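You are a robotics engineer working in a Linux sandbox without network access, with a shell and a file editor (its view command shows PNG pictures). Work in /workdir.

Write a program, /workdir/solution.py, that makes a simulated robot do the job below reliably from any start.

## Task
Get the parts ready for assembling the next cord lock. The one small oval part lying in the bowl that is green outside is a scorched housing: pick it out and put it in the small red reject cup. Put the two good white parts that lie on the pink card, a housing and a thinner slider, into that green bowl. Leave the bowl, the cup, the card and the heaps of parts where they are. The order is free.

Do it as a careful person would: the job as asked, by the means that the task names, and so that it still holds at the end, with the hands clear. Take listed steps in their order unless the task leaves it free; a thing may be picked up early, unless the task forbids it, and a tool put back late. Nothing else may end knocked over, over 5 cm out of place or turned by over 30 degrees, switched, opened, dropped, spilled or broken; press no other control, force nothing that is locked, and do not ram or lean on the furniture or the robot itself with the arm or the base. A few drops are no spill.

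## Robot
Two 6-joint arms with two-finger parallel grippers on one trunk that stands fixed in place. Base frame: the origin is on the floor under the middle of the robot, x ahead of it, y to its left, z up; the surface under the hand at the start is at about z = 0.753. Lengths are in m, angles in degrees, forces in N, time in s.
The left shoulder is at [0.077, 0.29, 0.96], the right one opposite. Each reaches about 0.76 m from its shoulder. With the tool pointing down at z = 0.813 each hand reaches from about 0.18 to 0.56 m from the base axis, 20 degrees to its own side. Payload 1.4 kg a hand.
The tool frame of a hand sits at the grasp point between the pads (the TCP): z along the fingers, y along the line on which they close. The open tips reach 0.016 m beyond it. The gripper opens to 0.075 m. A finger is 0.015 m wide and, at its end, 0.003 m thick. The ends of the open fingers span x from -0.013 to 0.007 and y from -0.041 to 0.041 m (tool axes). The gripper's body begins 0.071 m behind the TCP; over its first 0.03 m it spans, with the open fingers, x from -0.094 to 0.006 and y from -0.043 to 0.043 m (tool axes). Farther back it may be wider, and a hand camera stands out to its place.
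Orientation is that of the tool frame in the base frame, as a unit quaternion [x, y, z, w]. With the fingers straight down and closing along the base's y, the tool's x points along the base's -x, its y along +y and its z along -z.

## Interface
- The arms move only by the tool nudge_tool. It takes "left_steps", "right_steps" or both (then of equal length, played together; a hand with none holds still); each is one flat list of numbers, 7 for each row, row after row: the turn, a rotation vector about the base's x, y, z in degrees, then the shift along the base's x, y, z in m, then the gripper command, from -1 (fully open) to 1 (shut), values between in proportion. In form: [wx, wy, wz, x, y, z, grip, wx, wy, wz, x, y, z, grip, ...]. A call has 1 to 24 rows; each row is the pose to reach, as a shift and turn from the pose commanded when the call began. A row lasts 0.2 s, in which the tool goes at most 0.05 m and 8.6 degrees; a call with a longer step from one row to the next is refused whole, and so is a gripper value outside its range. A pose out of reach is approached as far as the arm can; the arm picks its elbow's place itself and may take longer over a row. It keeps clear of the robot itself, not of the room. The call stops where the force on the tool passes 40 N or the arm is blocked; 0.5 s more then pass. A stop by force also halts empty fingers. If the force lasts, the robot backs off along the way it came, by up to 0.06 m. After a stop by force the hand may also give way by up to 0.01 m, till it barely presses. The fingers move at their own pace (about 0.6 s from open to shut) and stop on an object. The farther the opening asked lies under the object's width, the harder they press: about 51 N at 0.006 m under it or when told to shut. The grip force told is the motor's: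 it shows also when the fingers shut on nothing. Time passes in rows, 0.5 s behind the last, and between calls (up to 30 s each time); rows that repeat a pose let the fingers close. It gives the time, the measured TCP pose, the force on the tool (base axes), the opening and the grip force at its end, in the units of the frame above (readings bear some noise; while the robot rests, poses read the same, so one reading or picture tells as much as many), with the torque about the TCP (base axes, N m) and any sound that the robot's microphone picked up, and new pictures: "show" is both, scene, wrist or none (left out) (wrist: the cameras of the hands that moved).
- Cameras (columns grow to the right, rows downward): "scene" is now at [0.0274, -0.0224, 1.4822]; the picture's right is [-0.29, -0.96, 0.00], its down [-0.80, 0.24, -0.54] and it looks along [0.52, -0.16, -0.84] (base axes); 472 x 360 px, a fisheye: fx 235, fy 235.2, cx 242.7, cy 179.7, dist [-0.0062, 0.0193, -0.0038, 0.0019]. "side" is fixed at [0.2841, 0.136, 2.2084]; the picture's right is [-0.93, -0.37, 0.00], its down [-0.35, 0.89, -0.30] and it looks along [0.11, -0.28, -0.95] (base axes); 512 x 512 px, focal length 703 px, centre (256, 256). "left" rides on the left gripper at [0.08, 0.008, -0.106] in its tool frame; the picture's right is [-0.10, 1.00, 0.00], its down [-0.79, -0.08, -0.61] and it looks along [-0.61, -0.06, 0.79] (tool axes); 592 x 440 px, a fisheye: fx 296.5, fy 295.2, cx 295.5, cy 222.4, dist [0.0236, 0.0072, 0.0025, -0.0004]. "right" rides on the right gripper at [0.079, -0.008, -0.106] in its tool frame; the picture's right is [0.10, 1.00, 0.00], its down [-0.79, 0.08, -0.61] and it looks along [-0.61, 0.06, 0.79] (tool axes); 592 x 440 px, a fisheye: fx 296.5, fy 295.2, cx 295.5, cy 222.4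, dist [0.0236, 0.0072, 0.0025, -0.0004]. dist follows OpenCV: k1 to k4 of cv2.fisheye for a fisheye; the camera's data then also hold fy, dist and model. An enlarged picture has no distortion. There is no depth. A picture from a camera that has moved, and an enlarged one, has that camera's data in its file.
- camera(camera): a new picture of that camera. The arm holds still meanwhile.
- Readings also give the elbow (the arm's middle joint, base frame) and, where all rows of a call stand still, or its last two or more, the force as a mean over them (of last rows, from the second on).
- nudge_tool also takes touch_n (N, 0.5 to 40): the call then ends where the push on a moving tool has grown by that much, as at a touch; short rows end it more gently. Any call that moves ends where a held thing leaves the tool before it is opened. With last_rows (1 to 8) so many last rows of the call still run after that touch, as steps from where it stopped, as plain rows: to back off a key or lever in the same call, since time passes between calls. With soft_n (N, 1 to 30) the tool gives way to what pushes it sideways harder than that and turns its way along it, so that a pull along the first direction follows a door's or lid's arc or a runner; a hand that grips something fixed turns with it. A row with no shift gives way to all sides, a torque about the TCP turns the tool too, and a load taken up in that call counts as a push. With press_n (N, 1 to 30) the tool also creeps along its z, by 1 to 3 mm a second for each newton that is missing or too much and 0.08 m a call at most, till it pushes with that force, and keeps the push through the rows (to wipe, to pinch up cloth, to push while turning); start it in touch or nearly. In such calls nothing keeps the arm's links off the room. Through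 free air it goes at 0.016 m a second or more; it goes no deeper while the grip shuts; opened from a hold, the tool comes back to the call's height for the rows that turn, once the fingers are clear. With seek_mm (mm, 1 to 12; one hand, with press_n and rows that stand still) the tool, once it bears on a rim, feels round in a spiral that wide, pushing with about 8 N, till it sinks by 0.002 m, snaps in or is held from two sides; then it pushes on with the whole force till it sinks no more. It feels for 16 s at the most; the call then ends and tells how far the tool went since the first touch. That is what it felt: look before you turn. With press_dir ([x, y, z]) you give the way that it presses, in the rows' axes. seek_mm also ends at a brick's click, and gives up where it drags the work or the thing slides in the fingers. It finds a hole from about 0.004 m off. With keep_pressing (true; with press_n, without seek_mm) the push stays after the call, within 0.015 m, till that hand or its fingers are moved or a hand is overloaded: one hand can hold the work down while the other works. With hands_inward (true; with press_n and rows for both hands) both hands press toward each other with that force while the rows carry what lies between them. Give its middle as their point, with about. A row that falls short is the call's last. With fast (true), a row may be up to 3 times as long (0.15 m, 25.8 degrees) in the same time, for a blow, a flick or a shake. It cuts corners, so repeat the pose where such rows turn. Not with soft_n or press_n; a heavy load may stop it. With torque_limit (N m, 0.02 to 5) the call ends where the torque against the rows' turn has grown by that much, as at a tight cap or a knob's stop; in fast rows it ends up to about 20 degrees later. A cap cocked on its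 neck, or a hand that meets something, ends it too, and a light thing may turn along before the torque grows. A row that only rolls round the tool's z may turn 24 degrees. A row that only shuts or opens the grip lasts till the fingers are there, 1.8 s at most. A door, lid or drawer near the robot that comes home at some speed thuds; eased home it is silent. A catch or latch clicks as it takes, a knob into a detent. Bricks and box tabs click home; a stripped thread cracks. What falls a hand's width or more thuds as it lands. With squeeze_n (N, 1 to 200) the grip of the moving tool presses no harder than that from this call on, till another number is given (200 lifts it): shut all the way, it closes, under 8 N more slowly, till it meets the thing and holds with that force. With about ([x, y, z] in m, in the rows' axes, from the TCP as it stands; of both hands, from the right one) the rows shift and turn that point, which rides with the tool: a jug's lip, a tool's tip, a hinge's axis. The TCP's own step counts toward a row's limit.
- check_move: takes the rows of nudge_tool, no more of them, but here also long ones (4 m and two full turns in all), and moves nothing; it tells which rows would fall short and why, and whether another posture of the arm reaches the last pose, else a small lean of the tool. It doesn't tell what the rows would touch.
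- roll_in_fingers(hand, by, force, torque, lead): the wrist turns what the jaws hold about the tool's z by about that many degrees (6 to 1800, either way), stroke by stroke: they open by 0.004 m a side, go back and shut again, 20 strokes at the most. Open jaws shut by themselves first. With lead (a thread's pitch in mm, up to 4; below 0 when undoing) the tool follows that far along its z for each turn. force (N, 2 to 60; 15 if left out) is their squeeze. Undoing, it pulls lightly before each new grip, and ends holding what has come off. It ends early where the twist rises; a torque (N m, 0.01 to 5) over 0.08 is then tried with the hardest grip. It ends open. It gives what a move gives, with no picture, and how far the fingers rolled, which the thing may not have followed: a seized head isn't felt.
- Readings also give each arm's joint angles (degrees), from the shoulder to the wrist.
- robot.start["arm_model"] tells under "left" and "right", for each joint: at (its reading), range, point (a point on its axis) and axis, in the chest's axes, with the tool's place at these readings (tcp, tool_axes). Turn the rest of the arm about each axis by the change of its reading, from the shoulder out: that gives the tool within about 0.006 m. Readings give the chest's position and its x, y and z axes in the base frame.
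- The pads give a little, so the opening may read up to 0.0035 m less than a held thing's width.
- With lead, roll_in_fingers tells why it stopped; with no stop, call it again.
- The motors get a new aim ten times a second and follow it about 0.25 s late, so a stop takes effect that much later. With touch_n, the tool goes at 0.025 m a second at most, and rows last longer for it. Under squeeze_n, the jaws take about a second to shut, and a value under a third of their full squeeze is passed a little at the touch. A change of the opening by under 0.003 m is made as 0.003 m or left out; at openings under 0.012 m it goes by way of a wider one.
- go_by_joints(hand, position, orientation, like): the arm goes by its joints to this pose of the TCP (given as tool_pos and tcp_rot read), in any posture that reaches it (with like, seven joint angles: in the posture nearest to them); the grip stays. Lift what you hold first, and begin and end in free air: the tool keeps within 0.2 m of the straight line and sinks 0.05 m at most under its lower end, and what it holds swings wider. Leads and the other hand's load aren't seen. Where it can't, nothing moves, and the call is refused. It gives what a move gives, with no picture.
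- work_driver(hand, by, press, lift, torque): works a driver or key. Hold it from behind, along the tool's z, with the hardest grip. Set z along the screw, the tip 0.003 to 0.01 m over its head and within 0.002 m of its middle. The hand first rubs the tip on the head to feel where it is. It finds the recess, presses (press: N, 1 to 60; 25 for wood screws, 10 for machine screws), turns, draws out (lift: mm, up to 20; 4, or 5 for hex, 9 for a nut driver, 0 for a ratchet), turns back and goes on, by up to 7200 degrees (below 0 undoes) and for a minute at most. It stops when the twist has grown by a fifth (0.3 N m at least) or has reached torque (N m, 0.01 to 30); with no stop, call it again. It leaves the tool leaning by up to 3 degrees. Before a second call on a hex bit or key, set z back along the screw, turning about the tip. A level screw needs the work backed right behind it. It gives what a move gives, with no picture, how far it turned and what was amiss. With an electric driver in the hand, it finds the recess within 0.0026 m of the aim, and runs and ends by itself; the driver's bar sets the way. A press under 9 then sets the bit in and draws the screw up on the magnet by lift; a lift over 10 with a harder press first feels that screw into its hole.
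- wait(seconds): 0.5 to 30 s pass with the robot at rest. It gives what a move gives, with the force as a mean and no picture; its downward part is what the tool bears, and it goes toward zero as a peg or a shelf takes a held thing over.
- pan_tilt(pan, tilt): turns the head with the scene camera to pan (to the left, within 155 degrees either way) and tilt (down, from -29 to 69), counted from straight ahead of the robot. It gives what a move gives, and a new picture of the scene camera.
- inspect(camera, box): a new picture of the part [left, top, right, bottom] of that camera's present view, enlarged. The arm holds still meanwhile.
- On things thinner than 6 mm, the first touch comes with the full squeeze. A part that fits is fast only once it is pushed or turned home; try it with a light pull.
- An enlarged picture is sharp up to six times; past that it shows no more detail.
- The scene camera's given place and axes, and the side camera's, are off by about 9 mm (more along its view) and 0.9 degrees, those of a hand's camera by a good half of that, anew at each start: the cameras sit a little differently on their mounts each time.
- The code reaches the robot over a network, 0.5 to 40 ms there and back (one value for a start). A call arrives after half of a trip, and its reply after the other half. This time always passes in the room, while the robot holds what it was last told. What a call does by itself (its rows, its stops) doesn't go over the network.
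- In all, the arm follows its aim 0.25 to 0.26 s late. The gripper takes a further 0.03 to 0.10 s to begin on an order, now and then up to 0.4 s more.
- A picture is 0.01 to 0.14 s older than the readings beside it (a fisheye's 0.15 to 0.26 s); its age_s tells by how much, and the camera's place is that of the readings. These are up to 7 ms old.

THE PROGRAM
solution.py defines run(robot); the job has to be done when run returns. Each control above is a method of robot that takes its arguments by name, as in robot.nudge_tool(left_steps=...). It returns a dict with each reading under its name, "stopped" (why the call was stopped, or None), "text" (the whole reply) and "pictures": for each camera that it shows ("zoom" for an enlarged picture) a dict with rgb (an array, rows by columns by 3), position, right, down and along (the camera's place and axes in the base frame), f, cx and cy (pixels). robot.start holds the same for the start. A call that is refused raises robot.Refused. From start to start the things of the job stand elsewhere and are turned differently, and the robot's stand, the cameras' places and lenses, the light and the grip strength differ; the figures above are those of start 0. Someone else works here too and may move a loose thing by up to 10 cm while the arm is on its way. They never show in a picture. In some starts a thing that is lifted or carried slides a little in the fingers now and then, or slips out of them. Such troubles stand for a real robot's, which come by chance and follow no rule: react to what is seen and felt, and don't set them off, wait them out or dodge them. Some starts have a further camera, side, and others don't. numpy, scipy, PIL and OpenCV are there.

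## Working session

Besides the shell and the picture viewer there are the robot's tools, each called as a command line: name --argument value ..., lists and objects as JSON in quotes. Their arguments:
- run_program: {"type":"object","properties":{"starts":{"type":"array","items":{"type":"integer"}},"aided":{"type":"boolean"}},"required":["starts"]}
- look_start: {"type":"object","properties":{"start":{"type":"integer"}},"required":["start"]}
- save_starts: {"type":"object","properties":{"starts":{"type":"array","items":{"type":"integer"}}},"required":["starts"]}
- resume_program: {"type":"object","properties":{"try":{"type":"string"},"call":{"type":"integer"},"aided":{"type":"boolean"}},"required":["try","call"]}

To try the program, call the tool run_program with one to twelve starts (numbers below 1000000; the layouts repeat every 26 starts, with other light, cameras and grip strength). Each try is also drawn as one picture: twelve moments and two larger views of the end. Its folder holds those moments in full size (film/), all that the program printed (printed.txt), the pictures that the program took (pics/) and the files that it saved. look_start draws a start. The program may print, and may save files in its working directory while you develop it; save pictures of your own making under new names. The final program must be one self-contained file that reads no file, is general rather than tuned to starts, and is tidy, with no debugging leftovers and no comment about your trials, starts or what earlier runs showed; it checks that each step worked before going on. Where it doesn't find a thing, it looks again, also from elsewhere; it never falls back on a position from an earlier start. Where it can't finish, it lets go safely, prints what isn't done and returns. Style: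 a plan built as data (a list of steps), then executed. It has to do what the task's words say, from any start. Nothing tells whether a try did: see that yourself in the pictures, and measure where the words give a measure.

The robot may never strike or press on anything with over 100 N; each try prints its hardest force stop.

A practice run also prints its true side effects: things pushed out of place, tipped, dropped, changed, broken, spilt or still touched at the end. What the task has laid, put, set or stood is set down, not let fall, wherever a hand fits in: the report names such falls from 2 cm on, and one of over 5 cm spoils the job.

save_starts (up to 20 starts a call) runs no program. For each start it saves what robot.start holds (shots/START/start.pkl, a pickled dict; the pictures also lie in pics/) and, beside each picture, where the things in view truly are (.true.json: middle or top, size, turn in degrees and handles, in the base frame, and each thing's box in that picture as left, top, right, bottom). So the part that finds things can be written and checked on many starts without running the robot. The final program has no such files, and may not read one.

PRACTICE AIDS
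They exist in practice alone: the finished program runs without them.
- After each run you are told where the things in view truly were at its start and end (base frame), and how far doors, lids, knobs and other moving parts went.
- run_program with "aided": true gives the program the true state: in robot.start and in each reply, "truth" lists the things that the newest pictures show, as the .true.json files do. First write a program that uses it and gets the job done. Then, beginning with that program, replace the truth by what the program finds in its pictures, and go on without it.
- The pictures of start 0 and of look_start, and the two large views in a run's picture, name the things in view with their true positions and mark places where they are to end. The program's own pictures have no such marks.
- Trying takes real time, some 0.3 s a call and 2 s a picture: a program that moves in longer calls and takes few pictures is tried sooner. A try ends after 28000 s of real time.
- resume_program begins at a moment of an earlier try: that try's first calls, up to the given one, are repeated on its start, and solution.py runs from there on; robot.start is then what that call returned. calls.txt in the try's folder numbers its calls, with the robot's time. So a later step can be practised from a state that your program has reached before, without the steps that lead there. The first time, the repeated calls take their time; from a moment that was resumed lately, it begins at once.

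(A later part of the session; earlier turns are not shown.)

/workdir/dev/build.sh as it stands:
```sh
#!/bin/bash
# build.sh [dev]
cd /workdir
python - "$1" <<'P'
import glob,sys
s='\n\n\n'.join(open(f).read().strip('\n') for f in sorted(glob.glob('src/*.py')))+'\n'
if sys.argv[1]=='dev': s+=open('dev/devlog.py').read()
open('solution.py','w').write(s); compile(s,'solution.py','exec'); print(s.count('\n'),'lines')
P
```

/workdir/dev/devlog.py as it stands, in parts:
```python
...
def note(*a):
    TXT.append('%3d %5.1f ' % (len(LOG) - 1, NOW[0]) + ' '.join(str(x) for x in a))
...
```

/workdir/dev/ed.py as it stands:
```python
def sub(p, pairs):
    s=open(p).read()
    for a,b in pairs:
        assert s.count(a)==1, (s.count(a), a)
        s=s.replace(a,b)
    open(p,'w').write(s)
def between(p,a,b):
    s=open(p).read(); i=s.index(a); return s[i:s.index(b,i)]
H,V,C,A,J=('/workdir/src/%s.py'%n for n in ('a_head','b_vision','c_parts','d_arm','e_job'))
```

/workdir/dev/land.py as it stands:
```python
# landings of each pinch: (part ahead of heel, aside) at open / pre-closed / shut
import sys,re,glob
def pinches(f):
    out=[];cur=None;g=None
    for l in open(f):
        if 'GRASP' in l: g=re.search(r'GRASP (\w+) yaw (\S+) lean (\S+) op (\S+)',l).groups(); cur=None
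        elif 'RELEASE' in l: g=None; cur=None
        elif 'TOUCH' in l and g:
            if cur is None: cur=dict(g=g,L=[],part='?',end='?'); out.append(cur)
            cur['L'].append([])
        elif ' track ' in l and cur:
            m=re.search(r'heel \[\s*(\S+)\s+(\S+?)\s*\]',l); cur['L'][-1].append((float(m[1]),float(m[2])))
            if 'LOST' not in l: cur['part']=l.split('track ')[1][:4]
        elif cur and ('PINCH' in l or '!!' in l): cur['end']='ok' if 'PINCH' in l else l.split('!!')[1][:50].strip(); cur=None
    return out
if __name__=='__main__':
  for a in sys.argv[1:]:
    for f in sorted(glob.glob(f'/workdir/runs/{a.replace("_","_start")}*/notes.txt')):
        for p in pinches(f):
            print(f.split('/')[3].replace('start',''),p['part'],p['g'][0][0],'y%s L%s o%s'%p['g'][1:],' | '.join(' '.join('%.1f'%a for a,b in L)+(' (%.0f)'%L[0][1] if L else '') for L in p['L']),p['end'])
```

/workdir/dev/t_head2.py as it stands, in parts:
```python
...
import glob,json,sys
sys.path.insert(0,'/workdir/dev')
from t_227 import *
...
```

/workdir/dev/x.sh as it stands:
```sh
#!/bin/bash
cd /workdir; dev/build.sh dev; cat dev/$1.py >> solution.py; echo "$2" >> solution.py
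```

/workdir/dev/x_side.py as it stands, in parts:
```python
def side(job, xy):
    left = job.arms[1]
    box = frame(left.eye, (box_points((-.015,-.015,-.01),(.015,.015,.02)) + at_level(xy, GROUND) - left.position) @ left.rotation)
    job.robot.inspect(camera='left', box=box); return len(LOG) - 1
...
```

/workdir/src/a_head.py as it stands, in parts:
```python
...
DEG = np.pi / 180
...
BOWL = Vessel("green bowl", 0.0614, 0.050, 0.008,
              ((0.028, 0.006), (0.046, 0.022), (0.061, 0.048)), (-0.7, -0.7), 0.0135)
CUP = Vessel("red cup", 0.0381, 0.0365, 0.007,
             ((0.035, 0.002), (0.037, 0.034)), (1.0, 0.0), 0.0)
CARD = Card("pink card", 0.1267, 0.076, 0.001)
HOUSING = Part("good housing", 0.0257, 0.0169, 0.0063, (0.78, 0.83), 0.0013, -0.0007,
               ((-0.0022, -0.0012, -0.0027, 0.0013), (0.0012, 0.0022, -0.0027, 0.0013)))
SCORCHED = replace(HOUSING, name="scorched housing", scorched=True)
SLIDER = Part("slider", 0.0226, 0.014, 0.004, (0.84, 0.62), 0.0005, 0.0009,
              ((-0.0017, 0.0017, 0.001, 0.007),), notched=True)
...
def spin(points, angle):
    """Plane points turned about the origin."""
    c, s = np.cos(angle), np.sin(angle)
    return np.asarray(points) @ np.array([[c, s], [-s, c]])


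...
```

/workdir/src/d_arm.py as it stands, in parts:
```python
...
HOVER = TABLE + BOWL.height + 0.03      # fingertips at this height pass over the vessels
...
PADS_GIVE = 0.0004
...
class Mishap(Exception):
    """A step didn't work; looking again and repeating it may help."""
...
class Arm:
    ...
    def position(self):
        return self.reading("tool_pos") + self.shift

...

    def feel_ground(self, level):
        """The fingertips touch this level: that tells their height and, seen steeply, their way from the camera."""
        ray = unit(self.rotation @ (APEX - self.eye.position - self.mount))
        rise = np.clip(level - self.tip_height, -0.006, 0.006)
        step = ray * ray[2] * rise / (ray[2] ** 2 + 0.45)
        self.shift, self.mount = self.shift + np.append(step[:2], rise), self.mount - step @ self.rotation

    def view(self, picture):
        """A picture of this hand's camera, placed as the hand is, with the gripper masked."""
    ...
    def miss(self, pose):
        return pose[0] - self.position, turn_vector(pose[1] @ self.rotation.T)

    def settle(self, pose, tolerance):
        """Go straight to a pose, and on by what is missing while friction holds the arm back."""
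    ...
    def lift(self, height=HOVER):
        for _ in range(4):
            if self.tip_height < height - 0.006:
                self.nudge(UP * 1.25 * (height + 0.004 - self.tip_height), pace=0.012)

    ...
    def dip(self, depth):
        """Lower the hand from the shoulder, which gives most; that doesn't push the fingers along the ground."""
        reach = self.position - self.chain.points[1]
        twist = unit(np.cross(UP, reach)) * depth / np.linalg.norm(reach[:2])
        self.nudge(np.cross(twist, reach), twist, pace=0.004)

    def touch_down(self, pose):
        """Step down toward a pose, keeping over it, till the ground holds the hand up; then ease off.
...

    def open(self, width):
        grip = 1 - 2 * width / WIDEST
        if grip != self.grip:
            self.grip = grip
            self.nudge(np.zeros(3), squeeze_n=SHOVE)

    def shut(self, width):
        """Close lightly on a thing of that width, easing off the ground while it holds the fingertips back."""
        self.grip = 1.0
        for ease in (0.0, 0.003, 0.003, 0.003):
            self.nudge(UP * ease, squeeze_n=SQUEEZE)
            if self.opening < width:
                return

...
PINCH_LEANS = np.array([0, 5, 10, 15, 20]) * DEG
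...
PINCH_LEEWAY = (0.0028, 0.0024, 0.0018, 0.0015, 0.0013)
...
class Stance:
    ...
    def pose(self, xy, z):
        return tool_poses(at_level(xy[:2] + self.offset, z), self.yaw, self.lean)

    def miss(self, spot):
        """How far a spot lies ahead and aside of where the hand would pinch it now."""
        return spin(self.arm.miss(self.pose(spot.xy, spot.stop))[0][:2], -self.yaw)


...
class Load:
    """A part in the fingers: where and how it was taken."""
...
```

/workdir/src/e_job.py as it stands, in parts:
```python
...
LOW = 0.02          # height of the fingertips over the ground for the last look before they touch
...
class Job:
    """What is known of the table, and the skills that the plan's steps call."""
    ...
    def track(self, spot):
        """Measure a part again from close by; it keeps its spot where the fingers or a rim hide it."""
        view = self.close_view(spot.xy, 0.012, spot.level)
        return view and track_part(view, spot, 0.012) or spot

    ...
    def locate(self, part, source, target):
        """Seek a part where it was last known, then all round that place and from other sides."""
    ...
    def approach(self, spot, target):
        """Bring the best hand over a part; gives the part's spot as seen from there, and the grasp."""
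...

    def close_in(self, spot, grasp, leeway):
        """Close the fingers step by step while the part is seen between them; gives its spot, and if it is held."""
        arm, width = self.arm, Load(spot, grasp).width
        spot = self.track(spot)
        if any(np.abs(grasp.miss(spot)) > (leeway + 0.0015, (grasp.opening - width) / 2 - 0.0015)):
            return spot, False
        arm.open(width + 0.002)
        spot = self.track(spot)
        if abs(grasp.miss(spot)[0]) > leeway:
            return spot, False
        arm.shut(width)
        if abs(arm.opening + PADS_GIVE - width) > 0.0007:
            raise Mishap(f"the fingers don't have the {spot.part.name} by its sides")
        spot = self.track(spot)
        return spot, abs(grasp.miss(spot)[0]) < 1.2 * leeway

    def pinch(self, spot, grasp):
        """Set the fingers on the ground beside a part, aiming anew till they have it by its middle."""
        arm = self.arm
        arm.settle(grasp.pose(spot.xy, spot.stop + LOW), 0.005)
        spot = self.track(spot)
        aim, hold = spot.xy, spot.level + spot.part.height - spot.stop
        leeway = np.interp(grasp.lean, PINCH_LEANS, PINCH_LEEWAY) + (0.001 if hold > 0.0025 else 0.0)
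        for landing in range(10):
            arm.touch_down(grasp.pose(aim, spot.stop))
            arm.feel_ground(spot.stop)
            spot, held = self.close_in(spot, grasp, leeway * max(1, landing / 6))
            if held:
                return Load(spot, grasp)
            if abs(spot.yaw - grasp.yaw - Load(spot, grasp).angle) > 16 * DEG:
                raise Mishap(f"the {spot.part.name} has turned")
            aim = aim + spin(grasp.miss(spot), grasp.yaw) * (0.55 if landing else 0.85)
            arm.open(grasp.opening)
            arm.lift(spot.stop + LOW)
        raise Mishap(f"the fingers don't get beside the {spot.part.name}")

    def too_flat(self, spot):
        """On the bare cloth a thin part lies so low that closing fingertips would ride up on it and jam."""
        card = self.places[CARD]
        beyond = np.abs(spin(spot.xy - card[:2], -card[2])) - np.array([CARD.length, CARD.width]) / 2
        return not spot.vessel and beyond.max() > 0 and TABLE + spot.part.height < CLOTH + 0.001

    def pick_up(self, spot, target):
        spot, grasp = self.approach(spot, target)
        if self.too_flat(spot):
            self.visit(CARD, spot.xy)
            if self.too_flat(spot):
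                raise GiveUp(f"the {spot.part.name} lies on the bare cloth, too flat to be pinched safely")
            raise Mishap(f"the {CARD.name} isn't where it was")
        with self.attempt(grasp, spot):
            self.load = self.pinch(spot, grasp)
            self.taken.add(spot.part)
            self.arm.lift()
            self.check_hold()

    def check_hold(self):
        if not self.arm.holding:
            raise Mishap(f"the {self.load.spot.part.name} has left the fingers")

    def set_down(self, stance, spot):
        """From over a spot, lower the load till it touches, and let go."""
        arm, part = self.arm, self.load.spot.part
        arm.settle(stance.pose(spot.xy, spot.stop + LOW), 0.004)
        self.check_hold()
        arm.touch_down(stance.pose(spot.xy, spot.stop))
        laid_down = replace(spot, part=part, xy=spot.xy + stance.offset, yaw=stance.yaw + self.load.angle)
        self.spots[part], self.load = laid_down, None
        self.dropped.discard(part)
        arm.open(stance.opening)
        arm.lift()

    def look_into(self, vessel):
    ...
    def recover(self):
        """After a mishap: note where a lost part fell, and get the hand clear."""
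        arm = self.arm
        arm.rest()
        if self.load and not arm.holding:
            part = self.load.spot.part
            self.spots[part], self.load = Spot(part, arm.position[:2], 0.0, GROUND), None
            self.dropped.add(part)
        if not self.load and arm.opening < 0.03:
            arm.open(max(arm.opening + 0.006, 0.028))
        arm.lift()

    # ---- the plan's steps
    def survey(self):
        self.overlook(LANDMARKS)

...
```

run_program --starts '[235,234,227]' --aided true

```text
start 235: the program ran to its end; ended at 230 s after 201 calls; force stops 0; side effects: none; picture: runs/048_start235/film.png
truly, at the start (base frame, m): scorched cord lock housing middle [0.43, 0.1, 0.761], turned 90.0 degrees; reject cup middle [0.397, -0.163, 0.768], turned -167.0 degrees; cord lock housing middle [0.53, -0.01, 0.754], turned 90.0 degrees; weighing bowl middle [0.43, 0.1, 0.775], turned 90.0 degrees; cord lock slider middle [0.531, -0.05, 0.753], turned 90.0 degrees; cord lock housing middle [0.77, -0.563, 0.768], turned 10.0 degrees; cord lock housing middle [0.744, -0.556, 0.766], turned -152.0 degrees; cord lock housing middle [0.77, -0.527, 0.763], turned 168.0 degrees; cord lock housing middle [0.759, -0.539, 0.769], turned 123.0 degrees; cord lock housing middle [0.783, -0.538, 0.767], turned 174.0 degrees; cord lock housing middle [0.742, -0.529, 0.765], turned 139.0 degrees; cord lock housing middle [0.712, -0.557, 0.759], turned -32.0 degrees; cord lock housing middle [0.731, -0.577, 0.766], turned -59.0 degrees; cord lock housing middle [0.764, -0.515, 0.77], turned 23.0 degrees; cord lock housing middle [0.752, -0.486, 0.757], turned -139.0 degrees; cord lock housing middle [0.741, -0.507, 0.76], turned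 6.0 degrees
truly, at the end (base frame, m): scorched cord lock housing middle [0.394, -0.179, 0.761], turned 82.0 degrees; reject cup middle [0.399, -0.163, 0.768], turned -166.0 degrees; cord lock housing middle [0.441, 0.103, 0.761], turned 85.0 degrees; weighing bowl middle [0.43, 0.1, 0.775], turned 90.0 degrees; cord lock slider middle [0.423, 0.099, 0.76], turned 110.0 degrees; cord lock housing middle [0.77, -0.563, 0.768], turned 10.0 degrees; cord lock housing middle [0.744, -0.556, 0.766], turned -152.0 degrees; cord lock housing middle [0.77, -0.527, 0.763], turned 168.0 degrees; cord lock housing middle [0.759, -0.539, 0.769], turned 123.0 degrees; cord lock housing middle [0.742, -0.529, 0.765], turned 139.0 degrees; cord lock housing middle [0.712, -0.557, 0.759], turned -32.0 degrees; cord lock housing middle [0.731, -0.577, 0.766], turned -59.0 degrees; cord lock housing middle [0.764, -0.515, 0.77], turned 23.0 degrees; cord lock housing middle [0.752, -0.486, 0.757], turned -139.0 degrees; cord lock housing middle [0.741, -0.507, 0.76], turned 6.0 degrees; cord lock housing middle [0.724, -0.564, 0.768], turned 114.0 degrees
Done.
robot s 230, calls 165, real s 572

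start 234: the program ran to its end; ended at 217 s after 193 calls; force stops 0; side effects: none; picture: runs/048_start234/film.png
truly, at the start (base frame, m): scorched cord lock housing middle [0.43, 0.05, 0.761], turned 90.0 degrees; reject cup middle [0.309, -0.125, 0.768], turned 66.0 degrees; cord lock housing middle [0.53, -0.06, 0.754], turned 90.0 degrees; weighing bowl middle [0.43, 0.05, 0.775], turned 90.0 degrees; cord lock slider middle [0.531, -0.1, 0.753], turned 90.0 degrees; cord lock housing middle [0.77, -0.613, 0.768], turned 10.0 degrees; cord lock housing middle [0.744, -0.606, 0.766], turned -152.0 degrees; cord lock housing middle [0.77, -0.577, 0.763], turned 168.0 degrees; cord lock housing middle [0.759, -0.589, 0.769], turned 123.0 degrees; cord lock housing middle [0.783, -0.588, 0.767], turned 174.0 degrees; cord lock housing middle [0.742, -0.579, 0.765], turned 139.0 degrees; cord lock housing middle [0.712, -0.607, 0.759], turned -32.0 degrees; cord lock housing middle [0.731, -0.627, 0.766], turned -59.0 degrees; cord lock housing middle [0.764, -0.565, 0.77], turned 23.0 degrees; cord lock housing middle [0.752, -0.536, 0.757], turned -139.0 degrees; cord lock housing middle [0.741, -0.557, 0.76], turned 6.0 degrees
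truly, at the end (base frame, m): scorched cord lock housing middle [0.292, -0.126, 0.761], turned 2.0 degrees; reject cup middle [0.309, -0.123, 0.768], turned 65.0 degrees; cord lock housing middle [0.417, 0.052, 0.761], turned 88.0 degrees; weighing bowl middle [0.43, 0.05, 0.775], turned 90.0 degrees; cord lock slider middle [0.445, 0.055, 0.76], turned 102.0 degrees; cord lock housing middle [0.77, -0.613, 0.768], turned 10.0 degrees; cord lock housing middle [0.744, -0.606, 0.766], turned -152.0 degrees; cord lock housing middle [0.77, -0.577, 0.763], turned 168.0 degrees; cord lock housing middle [0.759, -0.589, 0.769], turned 123.0 degrees; cord lock housing middle [0.783, -0.588, 0.767], turned 174.0 degrees; cord lock housing middle [0.742, -0.579, 0.765], turned 139.0 degrees; cord lock housing middle [0.712, -0.607, 0.759], turned -32.0 degrees; cord lock housing middle [0.764, -0.565, 0.77], turned 23.0 degrees; cord lock housing middle [0.752, -0.536, 0.757], turned -139.0 degrees; cord lock housing middle [0.741, -0.557, 0.76], turned 6.0 degrees; cord lock housing middle [0.724, -0.614, 0.768], turned 114.0 degrees
Done.
robot s 217, calls 151, real s 541

start 227: the program ran to its end; ended at 194 s after 195 calls; force stops 0; side effects: none; picture: runs/048_start227/film.png
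truly, at the start (base frame, m): scorched cord lock housing middle [0.339, -0.269, 0.761], turned 45.0 degrees; reject cup middle [0.202, -0.214, 0.768], turned -8.0 degrees; cord lock housing middle [0.332, -0.417, 0.754], turned 45.0 degrees; weighing bowl middle [0.339, -0.269, 0.775], turned 45.0 degrees; cord lock slider middle [0.305, -0.446, 0.753], turned 45.0 degrees; cord lock housing middle [0.111, -0.978, 0.768], turned -35.0 degrees; cord lock housing middle [0.098, -0.955, 0.766], turned 163.0 degrees; cord lock housing middle [0.136, -0.953, 0.763], turned 123.0 degrees; cord lock housing middle [0.12, -0.953, 0.769], turned 78.0 degrees; cord lock housing middle [0.138, -0.97, 0.767], turned 129.0 degrees; cord lock housing middle [0.115, -0.934, 0.765], turned 94.0 degrees; cord lock housing middle [0.074, -0.932, 0.759], turned -77.0 degrees; cord lock housing middle [0.074, -0.96, 0.766], turned -104.0 degrees; cord lock housing middle [0.14, -0.94, 0.77], turned -22.0 degrees; cord lock housing middle [0.13, -0.918, 0.76], turned -39.0 degrees; cord lock housing middle [0.078, -0.947, 0.768], turned 69.0 degrees
truly, at the end (base frame, m): scorched cord lock housing middle [0.19, -0.203, 0.761], turned -11.0 degrees; reject cup middle [0.203, -0.212, 0.768], turned -7.0 degrees; cord lock housing middle [0.338, -0.275, 0.761], turned 34.0 degrees; weighing bowl middle [0.339, -0.269, 0.775], turned 45.0 degrees; cord lock slider middle [0.331, -0.26, 0.76], turned 36.0 degrees; cord lock housing middle [0.113, -0.92, 0.753], turned 100.0 degrees; cord lock housing middle [0.111, -0.978, 0.768], turned -35.0 degrees; cord lock housing middle [0.098, -0.955, 0.766], turned 163.0 degrees; cord lock housing middle [0.136, -0.953, 0.763], turned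 123.0 degrees; cord lock housing middle [0.12, -0.953, 0.769], turned 78.0 degrees; cord lock housing middle [0.138, -0.97, 0.767], turned 129.0 degrees; cord lock housing middle [0.115, -0.934, 0.765], turned 94.0 degrees; cord lock housing middle [0.074, -0.932, 0.759], turned -77.0 degrees; cord lock housing middle [0.074, -0.96, 0.766], turned -104.0 degrees; cord lock housing middle [0.14, -0.94, 0.77], turned -22.0 degrees; cord lock housing middle [0.153, -0.911, 0.757], turned 176.0 degrees
Done.
robot s 194, calls 133, real s 512
```

```bash
cd /workdir && python dev/land.py 048; python dev/land.py 036 038 039 041 045 046 | grep -E "slid|\|.*\|"
```

```text
048_227 scor r y46 L0 o30 3.8 4.1 4.2 (0) ok
048_227 good r y46 L0 o37 5.3 4.3 4.5 (-1) ok
048_227 slid r y-45 L0 o36 5.6 5.3 6.2 (0) ok
048_234 scor r y95 L15 o30 -0.9 -0.7 -0.5 (-0) ok
048_234 good r y89 L20 o37 -4.4 (2) | 1.2 1.1 1.2 (-0) ok
048_234 slid r y5 L15 o36 0.9 1.5 1.6 (-0) ok
048_235 scor r y83 L20 o30 4.7 (-1) | -8.2 (7) | 2.3 2.4 2.6 (3) ok
048_235 good r y84 L25 o37 0.7 0.6 0.8 (-2) ok
048_235 slid r y-6 L15 o36 0.7 0.4 0.4 (0) ok
036_46 slid r y-3 L25 o36 0.9 0.1 -0.2 (0) ok
036_51 slid r y1 L25 o36 -0.5 -0.9 -0.8 (-1) ok
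036_52 slid r y4 L15 o36 -0.5 -0.9 -0.7 (3) ok
036_55 slid r y-2 L15 o36 1.6 1.9 2.2 (2) ok
036_59 slid r y-2 L20 o36 -0.8 -0.5 -0.3 (-0) ok
036_62 slid r y1 L15 o36 -0.4 -0.6 -0.8 (0) ok
036_71 slid r y-44 L0 o36 6.4 6.1 6.8 (1) ok
036_89 slid l y1 L45 o36 0.8 0.3 0.1 (1) ok
039_55 slid r y-2 L15 o36 0.2 0.0 -0.1 (1) ok
039_71 slid r y-44 L0 o36 5.1 5.3 5.4 (1) ok
041_41 slid r y-0 L15 o36 -0.4 -0.2 -0.2 (-1) ok
041_42 slid r y4 L15 o36 -0.5 -0.4 -0.5 (0) ok
041_42 slid r y-51 L0 o27 2.8 2.3 3.2 (2) ok
041_46 good r y12 L30 o39 -3.2 -9.1 (-0) | 4.6 (0) | 6.5 (-0) | 1.6 1.2 0.8 (-1) ok
041_46 slid r y-3 L25 o36 1.9 0.2 0.4 (0) ok
041_46 slid l y25 L5 o36 2.7 2.0 2.1 (-0) ok
041_48 good r y90 L10 o37 5.7 (-3) | -1.4 -2.7 (5) | -1.6 -1.9 (-2) | -0.5 -0.5 -0.6 (-1) ok
041_48 slid r y-0 L5 o36 -1.2 -1.3 (2) | 4.0 4.1 3.9 (1) ok
041_48 slid r y-13 L5 o36 0.2 0.6 0.9 (1) ok
041_48 ? r y42 L30 o36 -3.4 -3.2 (-0) | 5.6 (-1) | 1.7 2.1 2.0 (1) ok
045_123 slid r y-44 L0 o36 5.6 5.4 6.7 (0) ok
045_124 slid r y-3 L25 o36 2.3 2.3 (-0) | 0.9 -0.5 -0.1 (0) ok
046_107 scor r y88 L15 o30 -1.4 -2.1 (-1) | -2.5 -3.2 (4) | -0.5 -0.6 -0.7 (3) ok
046_107 slid r y-2 L15 o36 -0.8 -0.9 -0.9 (0) ok
046_118 slid r y-3 L10 o36 2.1 1.9 2.1 (1) ok
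```

```bash
cd /workdir && cat > dev/land2.py <<'P'
import sys,re,glob,numpy as np
np.set_printoptions(precision=1,suppress=True)
R=[]
for a in sys.argv[1:]:
  for f in sorted(glob.glob(f'/workdir/runs/{a}*/notes.txt')):
    g=None
    for l in open(f):
        if 'GRASP' in l: g=re.search(r'GRASP (\w+) yaw (\S+) lean (\S+)',l).groups(); n=0; pend=None
        elif 'RELEASE' in l or '!!' in l: g=None
        elif 'TOUCH' in l and g:
            m=np.array(re.search(r'miss \[(.*?)\]',l)[1].split(),float); y=np.radians(float(g[1]))
            R.append((n,m[0]*np.cos(y)+m[1]*np.sin(y),-m[0]*np.sin(y)+m[1]*np.cos(y),*m)); n+=1
R=np.array(R)
for k in (0,1,2):
    r=R[R[:,0]==k] if k<2 else R[R[:,0]>=2]
    print(k,len(r),'read miss along/aside/x/y/z mean',r[:,1:].mean(0),'sd',r[:,1:].std(0))
P
python dev/land2.py 033 034 035 036 039 040 041 045 046 048; awk '/TOUCH/{t++} t<3 && p{print} /GRASP/{g++; if(g==2)p=1}' runs/048_start235/notes.txt | grep -E "nudge|track|feel" | cut -c1-128 | tail -32
```

```text
0 131 read miss along/aside/x/y/z mean [ 0.2 -0.1  0.4 -0.1  0.2] sd [1.2 1.  1.2 0.9 1.1]
1 44 read miss along/aside/x/y/z mean [ 0.3  0.2  0.4  0.1 -0.4] sd [1.3 0.7 1.2 0.8 1.4]
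2 123 read miss along/aside/x/y/z mean [ 0.3  0.3  0.3  0.4 -0.4] sd [1.4 0.7 1.3 0.8 1.2]
 23  36.9    nudge [-1.4 -1.6 -6. ] got [ 0.2  0.1 -0.5] tw [-0.5  0.4  0. ] tip z 4.5 F [-4.8 -5.5  2.7] op 29.0
 24  38.3    nudge [-1.4 -1.6 -6. ] got [ 0.   0.3 -0.2] tw [-0.5  0.4  0. ] tip z 4.3 F [0.8 1.6 4.9] op 29.0
 25  39.6    nudge [-1.4 -1.6 -6. ] got [ 0.1  0.1 -0.5] tw [-0.5  0.4  0. ] tip z 3.7 F [-2.  -2.   6.3] op 28.9
 26  41.0    nudge [0. 0. 5.] got [ 0.1 -0.1  0.3] tw [0. 0. 0.] tip z 4.0 F [-3.8 -4.   4.6] op 28.9
 26  41.0 feel [-8.4 -0.5  9.7]
 27  41.0 track scorched@[421.2 114.3] 83 bowl 1.46 from heel [ 4.7 -0.9]
 28  42.8    nudge [ 0.  0. 30.] got [-8.  -8.6  4.9] tw [0. 0. 0.] tip z 12.5 F [-3.5 -3.8 -0.3] op 29.0
 29  44.4    nudge [ 0.   0.  24.3] got [-1.5 -1.6 16. ] tw [0. 0. 0.] tip z 28.5 F [-0.5 -0.6 -2.5] op 29.0
 30  46.5    nudge [12.3 17.  -6. ] got [16.1 18.5  5.8] tw [ 3.6 -3.4  0.1] tip z 34.7 F [3.  2.1 0.4] op 29.0
 31  47.9    nudge [-1.1 -1.3 -6. ] got [ 0.  -0.4 -1.9] tw [-0.5  0.4  0. ] tip z 32.8 F [-0.9 -1.5  1.4] op 29.0
 32  49.2    nudge [-1.2 -1.4 -6. ] got [-1.2 -0.8 -3.6] tw [-0.5  0.4  0. ] tip z 29.3 F [-1.5 -2.7  0.3] op 29.0
 33  50.5    nudge [-2.6 -0.3 -6. ] got [-1.1 -0.3 -5.7] tw [-0.4  0.4  0. ] tip z 23.6 F [0.7 0.1 1.6] op 29.0
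 34  51.9    nudge [-1.5 -0.  -6. ] got [-1.3  0.6 -4.5] tw [-0.2  0.2  0.1] tip z 19.2 F [ 0.5 -0.4  1.9] op 29.0
 35  53.2    nudge [-0.2 -0.6 -6. ] got [ 0.1  0.2 -3. ] tw [-0.  0. -0.] tip z 16.2 F [4.9 3.7 3. ] op 29.0
 36  54.6    nudge [-0.3 -0.8 -6. ] got [-0.4 -0.1 -0.4] tw [-0.1  0.1 -0. ] tip z 15.7 F [4.8 4.3 5.4] op 29.0
 37  55.9    nudge [-1.3 -1.5 -6. ] got [ 0.3 -0.2 -0.8] tw [-0.5  0.4  0. ] tip z 15.0 F [-4.9 -4.9  6.4] op 29.0
 38  57.3    nudge [0. 0. 5.] got [0.  0.  0.3] tw [0. 0. 0.] tip z 15.3 F [-4.1 -4.9  4.9] op 29.0
 38  57.3 feel [-6.2 -0.8  5.8]
 39  57.3 track scorched@[415.2 113.4] 78 bowl 1.40 from heel [-8.2  6.9]
 40  59.3    nudge [ 0.   0.  28.4] got [-5.7 -6.3  9.5] tw [0. 0. 0.] tip z 18.5 F [-3.4 -4.8 -0.9] op 29.0
 41  60.6    nudge [ 0.   0.  16.8] got [ 0.4 -0.1 12.4] tw [0. 0. 0.] tip z 30.9 F [-1.6 -3.6 -2.8] op 29.0
 42  62.0    nudge [ 0.7 -1.7 -6. ] got [-1.1 -1.6 -9.6] tw [ 1.9 -1.6 -0.1] tip z 21.5 F [ 5.3  6.7 -1. ] op 29.0
 43  63.3    nudge [ 1.8 -0.1 -6. ] got [ 3.3  1.4 -2.1] tw [ 0.4 -0.4  0.1] tip z 19.4 F [ 3.9  3.6 -0.8] op 29.0
 44  64.7    nudge [-1.3 -1.5 -6. ] got [-2.9 -3.3 -7.1] tw [-0.5  0.4  0. ] tip z 12.4 F [ 1.2  0.7 -1.1] op 29.0
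 45  66.0    nudge [ 1.4  1.8 -6. ] got [2.  2.2 1.9] tw [ 0.3 -0.   0.1] tip z 14.2 F [-3.3 -3.5 -0.1] op 29.0
 46  67.4    nudge [-1.3 -1.5 -6. ] got [ 2.4  2.2 -0.4] tw [-0.5  0.4  0. ] tip z 13.7 F [-2.2 -2.3  2.1] op 29.0
 47  68.7    nudge [-1.3 -1.5 -6. ] got [-1.8 -0.6 -5.4] tw [-0.5  0.4  0. ] tip z 8.4 F [-6.3 -5.4  2. ] op 29.0
 48  70.0    nudge [-1.3 -1.6 -6. ] got [-0.6 -1.6 -4.9] tw [-0.5  0.4  0. ] tip z 3.6 F [-5.  -5.6  1.9] op 29.0
 49  71.4    nudge [-1.4 -1.6 -6. ] got [-0.2  0.4 -0.5] tw [-0.5  0.4  0. ] tip z 3.0 F [-2.6 -3.1  2.8] op 29.0
 50  72.8    nudge [-1.4 -1.6 -6. ] got [-0.4  0.2 -0.5] tw [-0.5  0.4  0. ] tip z 2.5 F [-4.4 -5.2  4.3] op 29.0
 51  74.1    nudge [-1.4 -1.6 -6. ] got [ 0.3  0.  -0.5] tw [-0.5  0.4  0. ] tip z 2.0 F [-5.2 -4.4  5.6] op 29.0
 52  75.5    nudge [0. 0. 5.] got [0.  0.1 0.4] tw [0. 0. 0.] tip z 2.4 F [-4.2 -4.5  4.1] op 29.0
```

```bash
cd /workdir && cat > dev/x_land.py <<'E'

def series(job, part, source, n):
    spot = job.locate(part, source, BOWL)
    spot, grasp = job.approach(spot, BOWL if source is CARD else CUP)
    arm, out = job.arm, []
    for k in range(n):
        arm.settle(grasp.pose(spot.xy, spot.stop + LOW), 0.005)
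        spot = job.track(spot)
        arm.touch_down(grasp.pose(spot.xy, spot.stop))
        dz = spot.stop - arm.tip_height
        arm.feel_ground(spot.stop)
        m = grasp.miss(job.track(spot))
        out.append('%.1f,%.1f,%.1f' % (m[0] * 1000, m[1] * 1000, dz * 1000))
        arm.lift(spot.stop + 2 * LOW)
        arm.settle(grasp.pose(spot.xy, spot.stop + 2.5 * LOW), 0.005)
    note('SERIES', part.name[:4], arm.side[0], 'y%.0f L%.0f' % (grasp.yaw / DEG, grasp.lean / DEG), ' '.join(out))
    arm.lift()
def _run(robot):
    job = Job(robot); job.survey()
    for part, source in ((SCORCHED, BOWL), (HOUSING, CARD), (SLIDER, CARD)):
        try: series(job, part, source, 4)
        except Mishap as e: print(e); job.recover()
E
dev/x.sh x_land ""
```

```text
1603 lines
```

run_program --starts '[235,234,103,124]' --aided true

```text
start 235: the program ran to its end; ended at 292 s after 251 calls; force stops 0; side effects: none; picture: runs/049_start235/film.png
truly, at the start (base frame, m): scorched cord lock housing middle [0.43, 0.1, 0.761], turned 90.0 degrees; reject cup middle [0.397, -0.163, 0.768], turned -167.0 degrees; cord lock housing middle [0.53, -0.01, 0.754], turned 90.0 degrees; weighing bowl middle [0.43, 0.1, 0.775], turned 90.0 degrees; cord lock slider middle [0.531, -0.05, 0.753], turned 90.0 degrees; cord lock housing middle [0.77, -0.563, 0.768], turned 10.0 degrees; cord lock housing middle [0.744, -0.556, 0.766], turned -152.0 degrees; cord lock housing middle [0.77, -0.527, 0.763], turned 168.0 degrees; cord lock housing middle [0.759, -0.539, 0.769], turned 123.0 degrees; cord lock housing middle [0.783, -0.538, 0.767], turned 174.0 degrees; cord lock housing middle [0.742, -0.529, 0.765], turned 139.0 degrees; cord lock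 housing middle [0.712, -0.557, 0.759], turned -32.0 degrees; cord lock housing middle [0.731, -0.577, 0.766], turned -59.0 degrees; cord lock housing middle [0.764, -0.515, 0.77], turned 23.0 degrees; cord lock housing middle [0.752, -0.486, 0.757], turned -139.0 degrees; cord lock housing middle [0.741, -0.507, 0.76], turned 6.0 degrees
truly, at the end (base frame, m): scorched cord lock housing middle [0.419, 0.096, 0.761], turned 83.0 degrees; reject cup middle [0.397, -0.163, 0.768], turned -167.0 degrees; cord lock housing middle [0.522, -0.01, 0.754], turned 86.0 degrees; weighing bowl middle [0.429, 0.099, 0.775], turned 90.0 degrees; cord lock slider middle [0.531, -0.05, 0.753], turned 90.0 degrees; cord lock housing middle [0.731, -0.521, 0.753], turned 145.0 degrees; cord lock housing middle [0.77, -0.563, 0.768], turned 10.0 degrees; cord lock housing middle [0.744, -0.556, 0.766], turned -152.0 degrees; cord lock housing middle [0.77, -0.527, 0.763], turned 168.0 degrees; cord lock housing middle [0.759, -0.539, 0.769], turned 123.0 degrees; cord lock housing middle [0.742, -0.529, 0.765], turned 139.0 degrees; cord lock housing middle [0.712, -0.557, 0.759], turned -32.0 degrees; cord lock housing middle [0.731, -0.577, 0.766], turned -59.0 degrees; cord lock housing middle [0.764, -0.515, 0.77], turned 23.0 degrees; cord lock housing middle [0.752, -0.486, 0.757], turned -139.0 degrees; cord lock housing middle [0.741, -0.507, 0.76], turned 6.0 degrees
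robot s 292, calls 224, real s 572

start 234: the program ran to its end; ended at 274 s after 229 calls; force stops 0; side effects: none; picture: runs/049_start234/film.png
truly, at the start (base frame, m): scorched cord lock housing middle [0.43, 0.05, 0.761], turned 90.0 degrees; reject cup middle [0.309, -0.125, 0.768], turned 66.0 degrees; cord lock housing middle [0.53, -0.06, 0.754], turned 90.0 degrees; weighing bowl middle [0.43, 0.05, 0.775], turned 90.0 degrees; cord lock slider middle [0.531, -0.1, 0.753], turned 90.0 degrees; cord lock housing middle [0.77, -0.613, 0.768], turned 10.0 degrees; cord lock housing middle [0.744, -0.606, 0.766], turned -152.0 degrees; cord lock housing middle [0.77, -0.577, 0.763], turned 168.0 degrees; cord lock housing middle [0.759, -0.589, 0.769], turned 123.0 degrees; cord lock housing middle [0.783, -0.588, 0.767], turned 174.0 degrees; cord lock housing middle [0.742, -0.579, 0.765], turned 139.0 degrees; cord lock housing middle [0.712, -0.607, 0.759], turned -32.0 degrees; cord lock housing middle [0.731, -0.627, 0.766], turned -59.0 degrees; cord lock housing middle [0.764, -0.565, 0.77], turned 23.0 degrees; cord lock housing middle [0.752, -0.536, 0.757], turned -139.0 degrees; cord lock housing middle [0.741, -0.557, 0.76], turned 6.0 degrees
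truly, at the end (base frame, m): scorched cord lock housing middle [0.422, 0.047, 0.761], turned 84.0 degrees; reject cup middle [0.309, -0.125, 0.768], turned 66.0 degrees; cord lock housing middle [0.518, -0.061, 0.754], turned 83.0 degrees; weighing bowl middle [0.429, 0.05, 0.775], turned 90.0 degrees; cord lock slider middle [0.531, -0.1, 0.753], turned 90.0 degrees; cord lock housing middle [0.731, -0.571, 0.753], turned 145.0 degrees; cord lock housing middle [0.77, -0.613, 0.768], turned 10.0 degrees; cord lock housing middle [0.744, -0.606, 0.766], turned -152.0 degrees; cord lock housing middle [0.77, -0.577, 0.763], turned 168.0 degrees; cord lock housing middle [0.759, -0.589, 0.769], turned 123.0 degrees; cord lock housing middle [0.783, -0.588, 0.767], turned 174.0 degrees; cord lock housing middle [0.742, -0.579, 0.765], turned 139.0 degrees; cord lock housing middle [0.712, -0.607, 0.759], turned -32.0 degrees; cord lock housing middle [0.731, -0.627, 0.766], turned -59.0 degrees; cord lock housing middle [0.764, -0.565, 0.77], turned 23.0 degrees; cord lock housing middle [0.752, -0.536, 0.757], turned -139.0 degrees
robot s 274, calls 207, real s 547

start 103: the program ran to its end; ended at 294 s after 246 calls; force stops 0; side effects: none; picture: runs/049_start103/film.png
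truly, at the start (base frame, m): scorched cord lock housing middle [0.48, 0.05, 0.761], turned 90.0 degrees; reject cup middle [0.385, -0.108, 0.768], turned -142.0 degrees; cord lock housing middle [0.58, -0.06, 0.754], turned 90.0 degrees; weighing bowl middle [0.48, 0.05, 0.775], turned 90.0 degrees; cord lock slider middle [0.581, -0.1, 0.753], turned 90.0 degrees; cord lock housing middle [0.82, -0.613, 0.768], turned 10.0 degrees; cord lock housing middle [0.794, -0.606, 0.766], turned -152.0 degrees; cord lock housing middle [0.82, -0.577, 0.763], turned 168.0 degrees; cord lock housing middle [0.809, -0.589, 0.769], turned 123.0 degrees; cord lock housing middle [0.833, -0.588, 0.767], turned 174.0 degrees; cord lock housing middle [0.792, -0.579, 0.765], turned 139.0 degrees; cord lock housing middle [0.762, -0.607, 0.759], turned -32.0 degrees; cord lock housing middle [0.814, -0.565, 0.77], turned 23.0 degrees; cord lock housing middle [0.791, -0.557, 0.76], turned 6.0 degrees; cord lock housing middle [0.774, -0.614, 0.768], turned 114.0 degrees; cord lock housing middle [0.809, -0.533, 0.763], turned -93.0 degrees
truly, at the end (base frame, m): scorched cord lock housing middle [0.464, 0.054, 0.761], turned 98.0 degrees; reject cup middle [0.385, -0.108, 0.768], turned -142.0 degrees; cord lock housing middle [0.58, -0.06, 0.754], turned 90.0 degrees; weighing bowl middle [0.476, 0.051, 0.775], turned 89.0 degrees; cord lock slider middle [0.581, -0.1, 0.753], turned 90.0 degrees; cord lock housing middle [0.781, -0.571, 0.753], turned 145.0 degrees; cord lock housing middle [0.82, -0.613, 0.768], turned 10.0 degrees; cord lock housing middle [0.794, -0.606, 0.766], turned -152.0 degrees; cord lock housing middle [0.82, -0.577, 0.763], turned 168.0 degrees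; cord lock housing middle [0.809, -0.589, 0.769], turned 123.0 degrees; cord lock housing middle [0.833, -0.588, 0.767], turned 174.0 degrees; cord lock housing middle [0.792, -0.579, 0.765], turned 139.0 degrees; cord lock housing middle [0.762, -0.607, 0.759], turned -32.0 degrees; cord lock housing middle [0.781, -0.627, 0.766], turned -59.0 degrees; cord lock housing middle [0.814, -0.565, 0.77], turned 23.0 degrees; cord lock housing middle [0.802, -0.536, 0.757], turned -139.0 degrees
robot s 294, calls 224, real s 569

start 124: the program ran to its end; ended at 302 s after 252 calls; force stops 0; side effects: none; picture: runs/049_start124/film.png
truly, at the start (base frame, m): scorched cord lock housing middle [0.48, 0.05, 0.761], turned 90.0 degrees; reject cup middle [0.399, -0.175, 0.768], turned 156.0 degrees; cord lock housing middle [0.58, -0.06, 0.754], turned 90.0 degrees; weighing bowl middle [0.48, 0.05, 0.775], turned 90.0 degrees; cord lock slider middle [0.581, -0.1, 0.753], turned 90.0 degrees; cord lock housing middle [0.82, -0.613, 0.768], turned 10.0 degrees; cord lock housing middle [0.795, -0.606, 0.766], turned -152.0 degrees; cord lock housing middle [0.82, -0.577, 0.763], turned 168.0 degrees; cord lock housing middle [0.809, -0.588, 0.769], turned 123.0 degrees; cord lock housing middle [0.833, -0.588, 0.767], turned 174.0 degrees; cord lock housing middle [0.792, -0.579, 0.765], turned 139.0 degrees; cord lock housing middle [0.762, -0.606, 0.759], turned -32.0 degrees; cord lock housing middle [0.781, -0.626, 0.766], turned -59.0 degrees; cord lock housing middle [0.814, -0.565, 0.77], turned 23.0 degrees; cord lock housing middle [0.802, -0.536, 0.757], turned -139.0 degrees; cord lock housing middle [0.792, -0.557, 0.76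], turned 6.0 degrees
truly, at the end (base frame, m): scorched cord lock housing middle [0.466, 0.054, 0.761], turned 96.0 degrees; reject cup middle [0.399, -0.175, 0.768], turned 156.0 degrees; cord lock housing middle [0.58, -0.06, 0.754], turned 90.0 degrees; weighing bowl middle [0.476, 0.052, 0.775], turned 89.0 degrees; cord lock slider middle [0.581, -0.1, 0.753], turned 90.0 degrees; cord lock housing middle [0.781, -0.571, 0.753], turned 145.0 degrees; cord lock housing middle [0.82, -0.613, 0.768], turned 10.0 degrees; cord lock housing middle [0.795, -0.606, 0.766], turned -152.0 degrees; cord lock housing middle [0.82, -0.577, 0.763], turned 168.0 degrees; cord lock housing middle [0.809, -0.588, 0.769], turned 123.0 degrees; cord lock housing middle [0.833, -0.588, 0.767], turned 174.0 degrees; cord lock housing middle [0.792, -0.579, 0.765], turned 139.0 degrees; cord lock housing middle [0.762, -0.606, 0.759], turned -32.0 degrees; cord lock housing middle [0.781, -0.626, 0.766], turned -59.0 degrees; cord lock housing middle [0.814, -0.565, 0.77], turned 23.0 degrees; cord lock housing middle [0.802, -0.536, 0.757], turned -139.0 degrees
robot s 302, calls 224, real s 614
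```

```bash
cd /workdir && grep -h SERIES runs/049_*/notes.txt | cut -c17-
```

```text
 scor l y269 L10 -0.0,-2.2,1.3 -0.3,-1.2,0.2 0.7,0.4,0.5 0.2,0.2,0.0
 good r y361 L25 0.2,0.2,1.5 1.2,1.4,0.2 -2.3,-0.1,-0.6 -2.2,0.5,1.0
 slid r y361 L25 -1.1,-1.2,0.0 -2.0,-1.1,0.6 -0.3,1.0,0.6 -1.7,-0.1,-1.0
 scor l y269 L0 -4.0,-0.2,-2.4 -1.0,0.3,0.5 0.0,0.2,-0.5 0.5,0.8,0.6
 good r y356 L30 3.9,0.8,2.3 -2.5,-2.5,0.4 -2.8,-0.3,0.1 -0.9,1.0,-0.3
 slid r y357 L25 0.3,0.3,0.2 -0.7,-1.3,0.6 -1.5,-1.6,-0.2 -1.5,-1.0,0.1
 scor r y96 L15 -4.3,-1.1,-2.6 -0.8,0.3,0.1 -0.3,1.4,-0.1 0.8,0.6,0.2
 good r y275 L0 -0.4,1.0,1.4 -1.0,-0.9,-0.3 -1.3,-0.8,0.2 -1.7,0.5,-0.1
 slid r y365 L15 -2.7,-0.7,-0.7 -0.8,-0.0,0.3 -2.0,-0.7,-0.1 -2.4,-1.4,-0.1
 scor r y84 L20 1.3,0.0,3.1 -0.8,0.1,0.2 -3.6,-0.2,-0.2 -2.0,-0.4,-0.2
 good r y78 L25 0.1,-0.2,2.4 -3.3,1.2,-0.2 -1.2,-1.2,0.5 -2.3,0.1,-0.4
 slid r y354 L15 -0.9,-0.5,2.4 -2.9,-0.6,-0.2 -2.4,-0.1,0.4 -2.6,-0.7,-0.7
```

```bash
cd /workdir && cp -r src src_bak5 && cat > /tmp/e.py <<'E'
import sys; sys.path.insert(0,'/workdir/dev')
from ed import *
sub(A,[
('''    def feel_ground(self, level):
        """The fingertips touch this level: that tells their height and, seen steeply, their way from the camera."""
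''','''    def feel_ground(self, level):
        """The fingertips touch this level: that tells their height and, seen steeply, their way from the camera.

        Gives by how much the height was off."""
'''),
('''self.mount - step @ self.rotation
''','''self.mount - step @ self.rotation
        return abs(rise)
'''),
('''    def open(self, width):
''','''    def lift_off(self, height=HOVER):
        """Leave the ground from the shoulder: while that sticks, the elbow would drag the fingers inward."""
        clear = self.position[2] + 0.004
        for _ in range(8):
            if self.position[2] < clear:
                self.dip(-0.0115)
        self.lift(height)

    def open(self, width):
'''),
])
old=between(J,'    def close_in(self','    def too_flat(')
new='''    def close_in(self, spot, grasp, leeway):
        """Close the fingers step by step while the part is seen between them; gives its spot, and if it is held."""
        arm, width = self.arm, Load(spot, grasp).width
        if any(np.abs(grasp.miss(spot)) > (leeway + 0.001, (grasp.opening - width) / 2 - 0.0025)):
            return spot, False
        arm.open(width + 0.002)
        spot = self.track(spot)
        if abs(grasp.miss(spot)[0]) > leeway:
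            return spot, False
        arm.shut(width)
        if abs(arm.opening + PADS_GIVE - width) > 0.0007:
            raise Mishap(f"the fingers don't have the {spot.part.name} by its sides")
        spot = self.track(spot)
        return spot, abs(grasp.miss(spot)[0]) < 1.2 * leeway

    def pinch(self, spot, grasp):
        """Set the fingers on the ground beside a part, aiming anew till they have it by its middle."""
        arm, hold, lead = self.arm, spot.level + spot.part.height - spot.stop, np.zeros(2)
        leeway = np.interp(grasp.lean, PINCH_LEANS, PINCH_LEEWAY) + (0.001 if hold > 0.0025 else 0.0)
        for landing in range(10):
            arm.settle(grasp.pose(spot.xy + lead, spot.stop + LOW), 0.005)
            spot = self.track(spot)
            arm.touch_down(grasp.pose(spot.xy + lead, spot.stop))
            misjudged = arm.feel_ground(spot.stop)
            spot = self.track(spot)
            if misjudged < 0.0012:
                lead = lead + 0.6 * spin(grasp.miss(spot), grasp.yaw)
            spot, held = self.close_in(spot, grasp, leeway * max(1, landing / 6))
            if held:
                return Load(spot, grasp)
            if abs(spot.yaw - grasp.yaw - Load(spot, grasp).angle) > 16 * DEG:
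                raise Mishap(f"the {spot.part.name} has turned")
            arm.open(grasp.opening)
            arm.lift_off(spot.stop + 2 * LOW)
            arm.settle(grasp.pose(spot.xy, spot.stop + 2.5 * LOW), 0.005)
        raise Mishap(f"the fingers don't get beside the {spot.part.name}")

'''
sub(J,[(old,new),
('''            self.arm.lift()
            self.check_hold()''','''            self.arm.lift_off()
            self.check_hold()'''),
('''        arm.open(stance.opening)
        arm.lift()
''','''        arm.open(stance.opening)
        arm.lift_off()
'''),
('''            arm.open(max(arm.opening + 0.006, 0.028))
        arm.lift()
''','''            arm.open(max(arm.opening + 0.006, 0.028))
        arm.lift_off()
'''),
])
E
python /tmp/e.py && sed -i 's/arm.lift(spot.stop + 2 \* LOW)/note("OFF"); arm.lift_off(spot.stop + 2 * LOW)/' dev/x_land.py && dev/x.sh x_land ""
```

```text
1615 lines
```

run_program --starts '[235,103]' --aided true

```text
start 235: the program ran to its end; ended at 313 s after 251 calls; force stops 0; side effects: none; picture: runs/050_start235/film.png
truly, at the start (base frame, m): scorched cord lock housing middle [0.43, 0.1, 0.761], turned 90.0 degrees; reject cup middle [0.397, -0.163, 0.768], turned -167.0 degrees; cord lock housing middle [0.53, -0.01, 0.754], turned 90.0 degrees; weighing bowl middle [0.43, 0.1, 0.775], turned 90.0 degrees; cord lock slider middle [0.531, -0.05, 0.753], turned 90.0 degrees; cord lock housing middle [0.77, -0.563, 0.768], turned 10.0 degrees; cord lock housing middle [0.744, -0.556, 0.766], turned -152.0 degrees; cord lock housing middle [0.77, -0.527, 0.763], turned 168.0 degrees; cord lock housing middle [0.759, -0.539, 0.769], turned 123.0 degrees; cord lock housing middle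 [0.783, -0.538, 0.767], turned 174.0 degrees; cord lock housing middle [0.742, -0.529, 0.765], turned 139.0 degrees; cord lock housing middle [0.712, -0.557, 0.759], turned -32.0 degrees; cord lock housing middle [0.731, -0.577, 0.766], turned -59.0 degrees; cord lock housing middle [0.764, -0.515, 0.77], turned 23.0 degrees; cord lock housing middle [0.752, -0.486, 0.757], turned -139.0 degrees; cord lock housing middle [0.741, -0.507, 0.76], turned 6.0 degrees
truly, at the end (base frame, m): scorched cord lock housing middle [0.43, 0.1, 0.761], turned 90.0 degrees; reject cup middle [0.397, -0.163, 0.768], turned -167.0 degrees; cord lock housing middle [0.53, -0.01, 0.754], turned 90.0 degrees; weighing bowl middle [0.43, 0.1, 0.775], turned 90.0 degrees; cord lock slider middle [0.531, -0.05, 0.753], turned 90.0 degrees; cord lock housing middle [0.731, -0.521, 0.753], turned 145.0 degrees; cord lock housing middle [0.77, -0.563, 0.768], turned 10.0 degrees; cord lock housing middle [0.744, -0.556, 0.766], turned -152.0 degrees; cord lock housing middle [0.77, -0.527, 0.763], turned 168.0 degrees; cord lock housing middle [0.774, -0.558, 0.76], turned -83.0 degrees; cord lock housing middle [0.759, -0.539, 0.769], turned 123.0 degrees; cord lock housing middle [0.742, -0.529, 0.765], turned 139.0 degrees; cord lock housing middle [0.712, -0.557, 0.759], turned -32.0 degrees; cord lock housing middle [0.731, -0.577, 0.766], turned -59.0 degrees; cord lock housing middle [0.764, -0.515, 0.77], turned 23.0 degrees; cord lock housing middle [0.752, -0.486, 0.757], turned -139.0 degrees
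robot s 313, calls 228, real s 643

start 103: the program ran to its end; ended at 316 s after 256 calls; force stops 0; side effects: none; picture: runs/050_start103/film.png
truly, at the start (base frame, m): scorched cord lock housing middle [0.48, 0.05, 0.761], turned 90.0 degrees; reject cup middle [0.385, -0.108, 0.768], turned -142.0 degrees; cord lock housing middle [0.58, -0.06, 0.754], turned 90.0 degrees; weighing bowl middle [0.48, 0.05, 0.775], turned 90.0 degrees; cord lock slider middle [0.581, -0.1, 0.753], turned 90.0 degrees; cord lock housing middle [0.82, -0.613, 0.768], turned 10.0 degrees; cord lock housing middle [0.794, -0.606, 0.766], turned -152.0 degrees; cord lock housing middle [0.82, -0.577, 0.763], turned 168.0 degrees; cord lock housing middle [0.809, -0.589, 0.769], turned 123.0 degrees; cord lock housing middle [0.833, -0.588, 0.767], turned 174.0 degrees; cord lock housing middle [0.792, -0.579, 0.765], turned 139.0 degrees; cord lock housing middle [0.762, -0.607, 0.759], turned -32.0 degrees; cord lock housing middle [0.814, -0.565, 0.77], turned 23.0 degrees; cord lock housing middle [0.791, -0.557, 0.76], turned 6.0 degrees; cord lock housing middle [0.774, -0.614, 0.768], turned 114.0 degrees; cord lock housing middle [0.809, -0.533, 0.763], turned -93.0 degrees
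truly, at the end (base frame, m): scorched cord lock housing middle [0.48, 0.05, 0.761], turned 90.0 degrees; reject cup middle [0.385, -0.108, 0.768], turned -142.0 degrees; cord lock housing middle [0.58, -0.06, 0.754], turned 90.0 degrees; weighing bowl middle [0.48, 0.05, 0.775], turned 90.0 degrees; cord lock slider middle [0.581, -0.1, 0.753], turned 90.0 degrees; cord lock housing middle [0.781, -0.571, 0.753], turned 145.0 degrees; cord lock housing middle [0.82, -0.613, 0.768], turned 10.0 degrees; cord lock housing middle [0.794, -0.606, 0.766], turned -152.0 degrees; cord lock housing middle [0.82, -0.577, 0.763], turned 168.0 degrees; cord lock housing middle [0.809, -0.589, 0.769], turned 123.0 degrees; cord lock housing middle [0.833, -0.588, 0.767], turned 174.0 degrees; cord lock housing middle [0.792, -0.579, 0.765], turned 139.0 degrees; cord lock housing middle [0.762, -0.607, 0.759], turned -32.0 degrees; cord lock housing middle [0.781, -0.627, 0.766], turned -59.0 degrees; cord lock housing middle [0.814, -0.565, 0.77], turned 23.0 degrees; cord lock housing middle [0.802, -0.536, 0.757], turned -139.0 degrees
robot s 316, calls 233, real s 613
```

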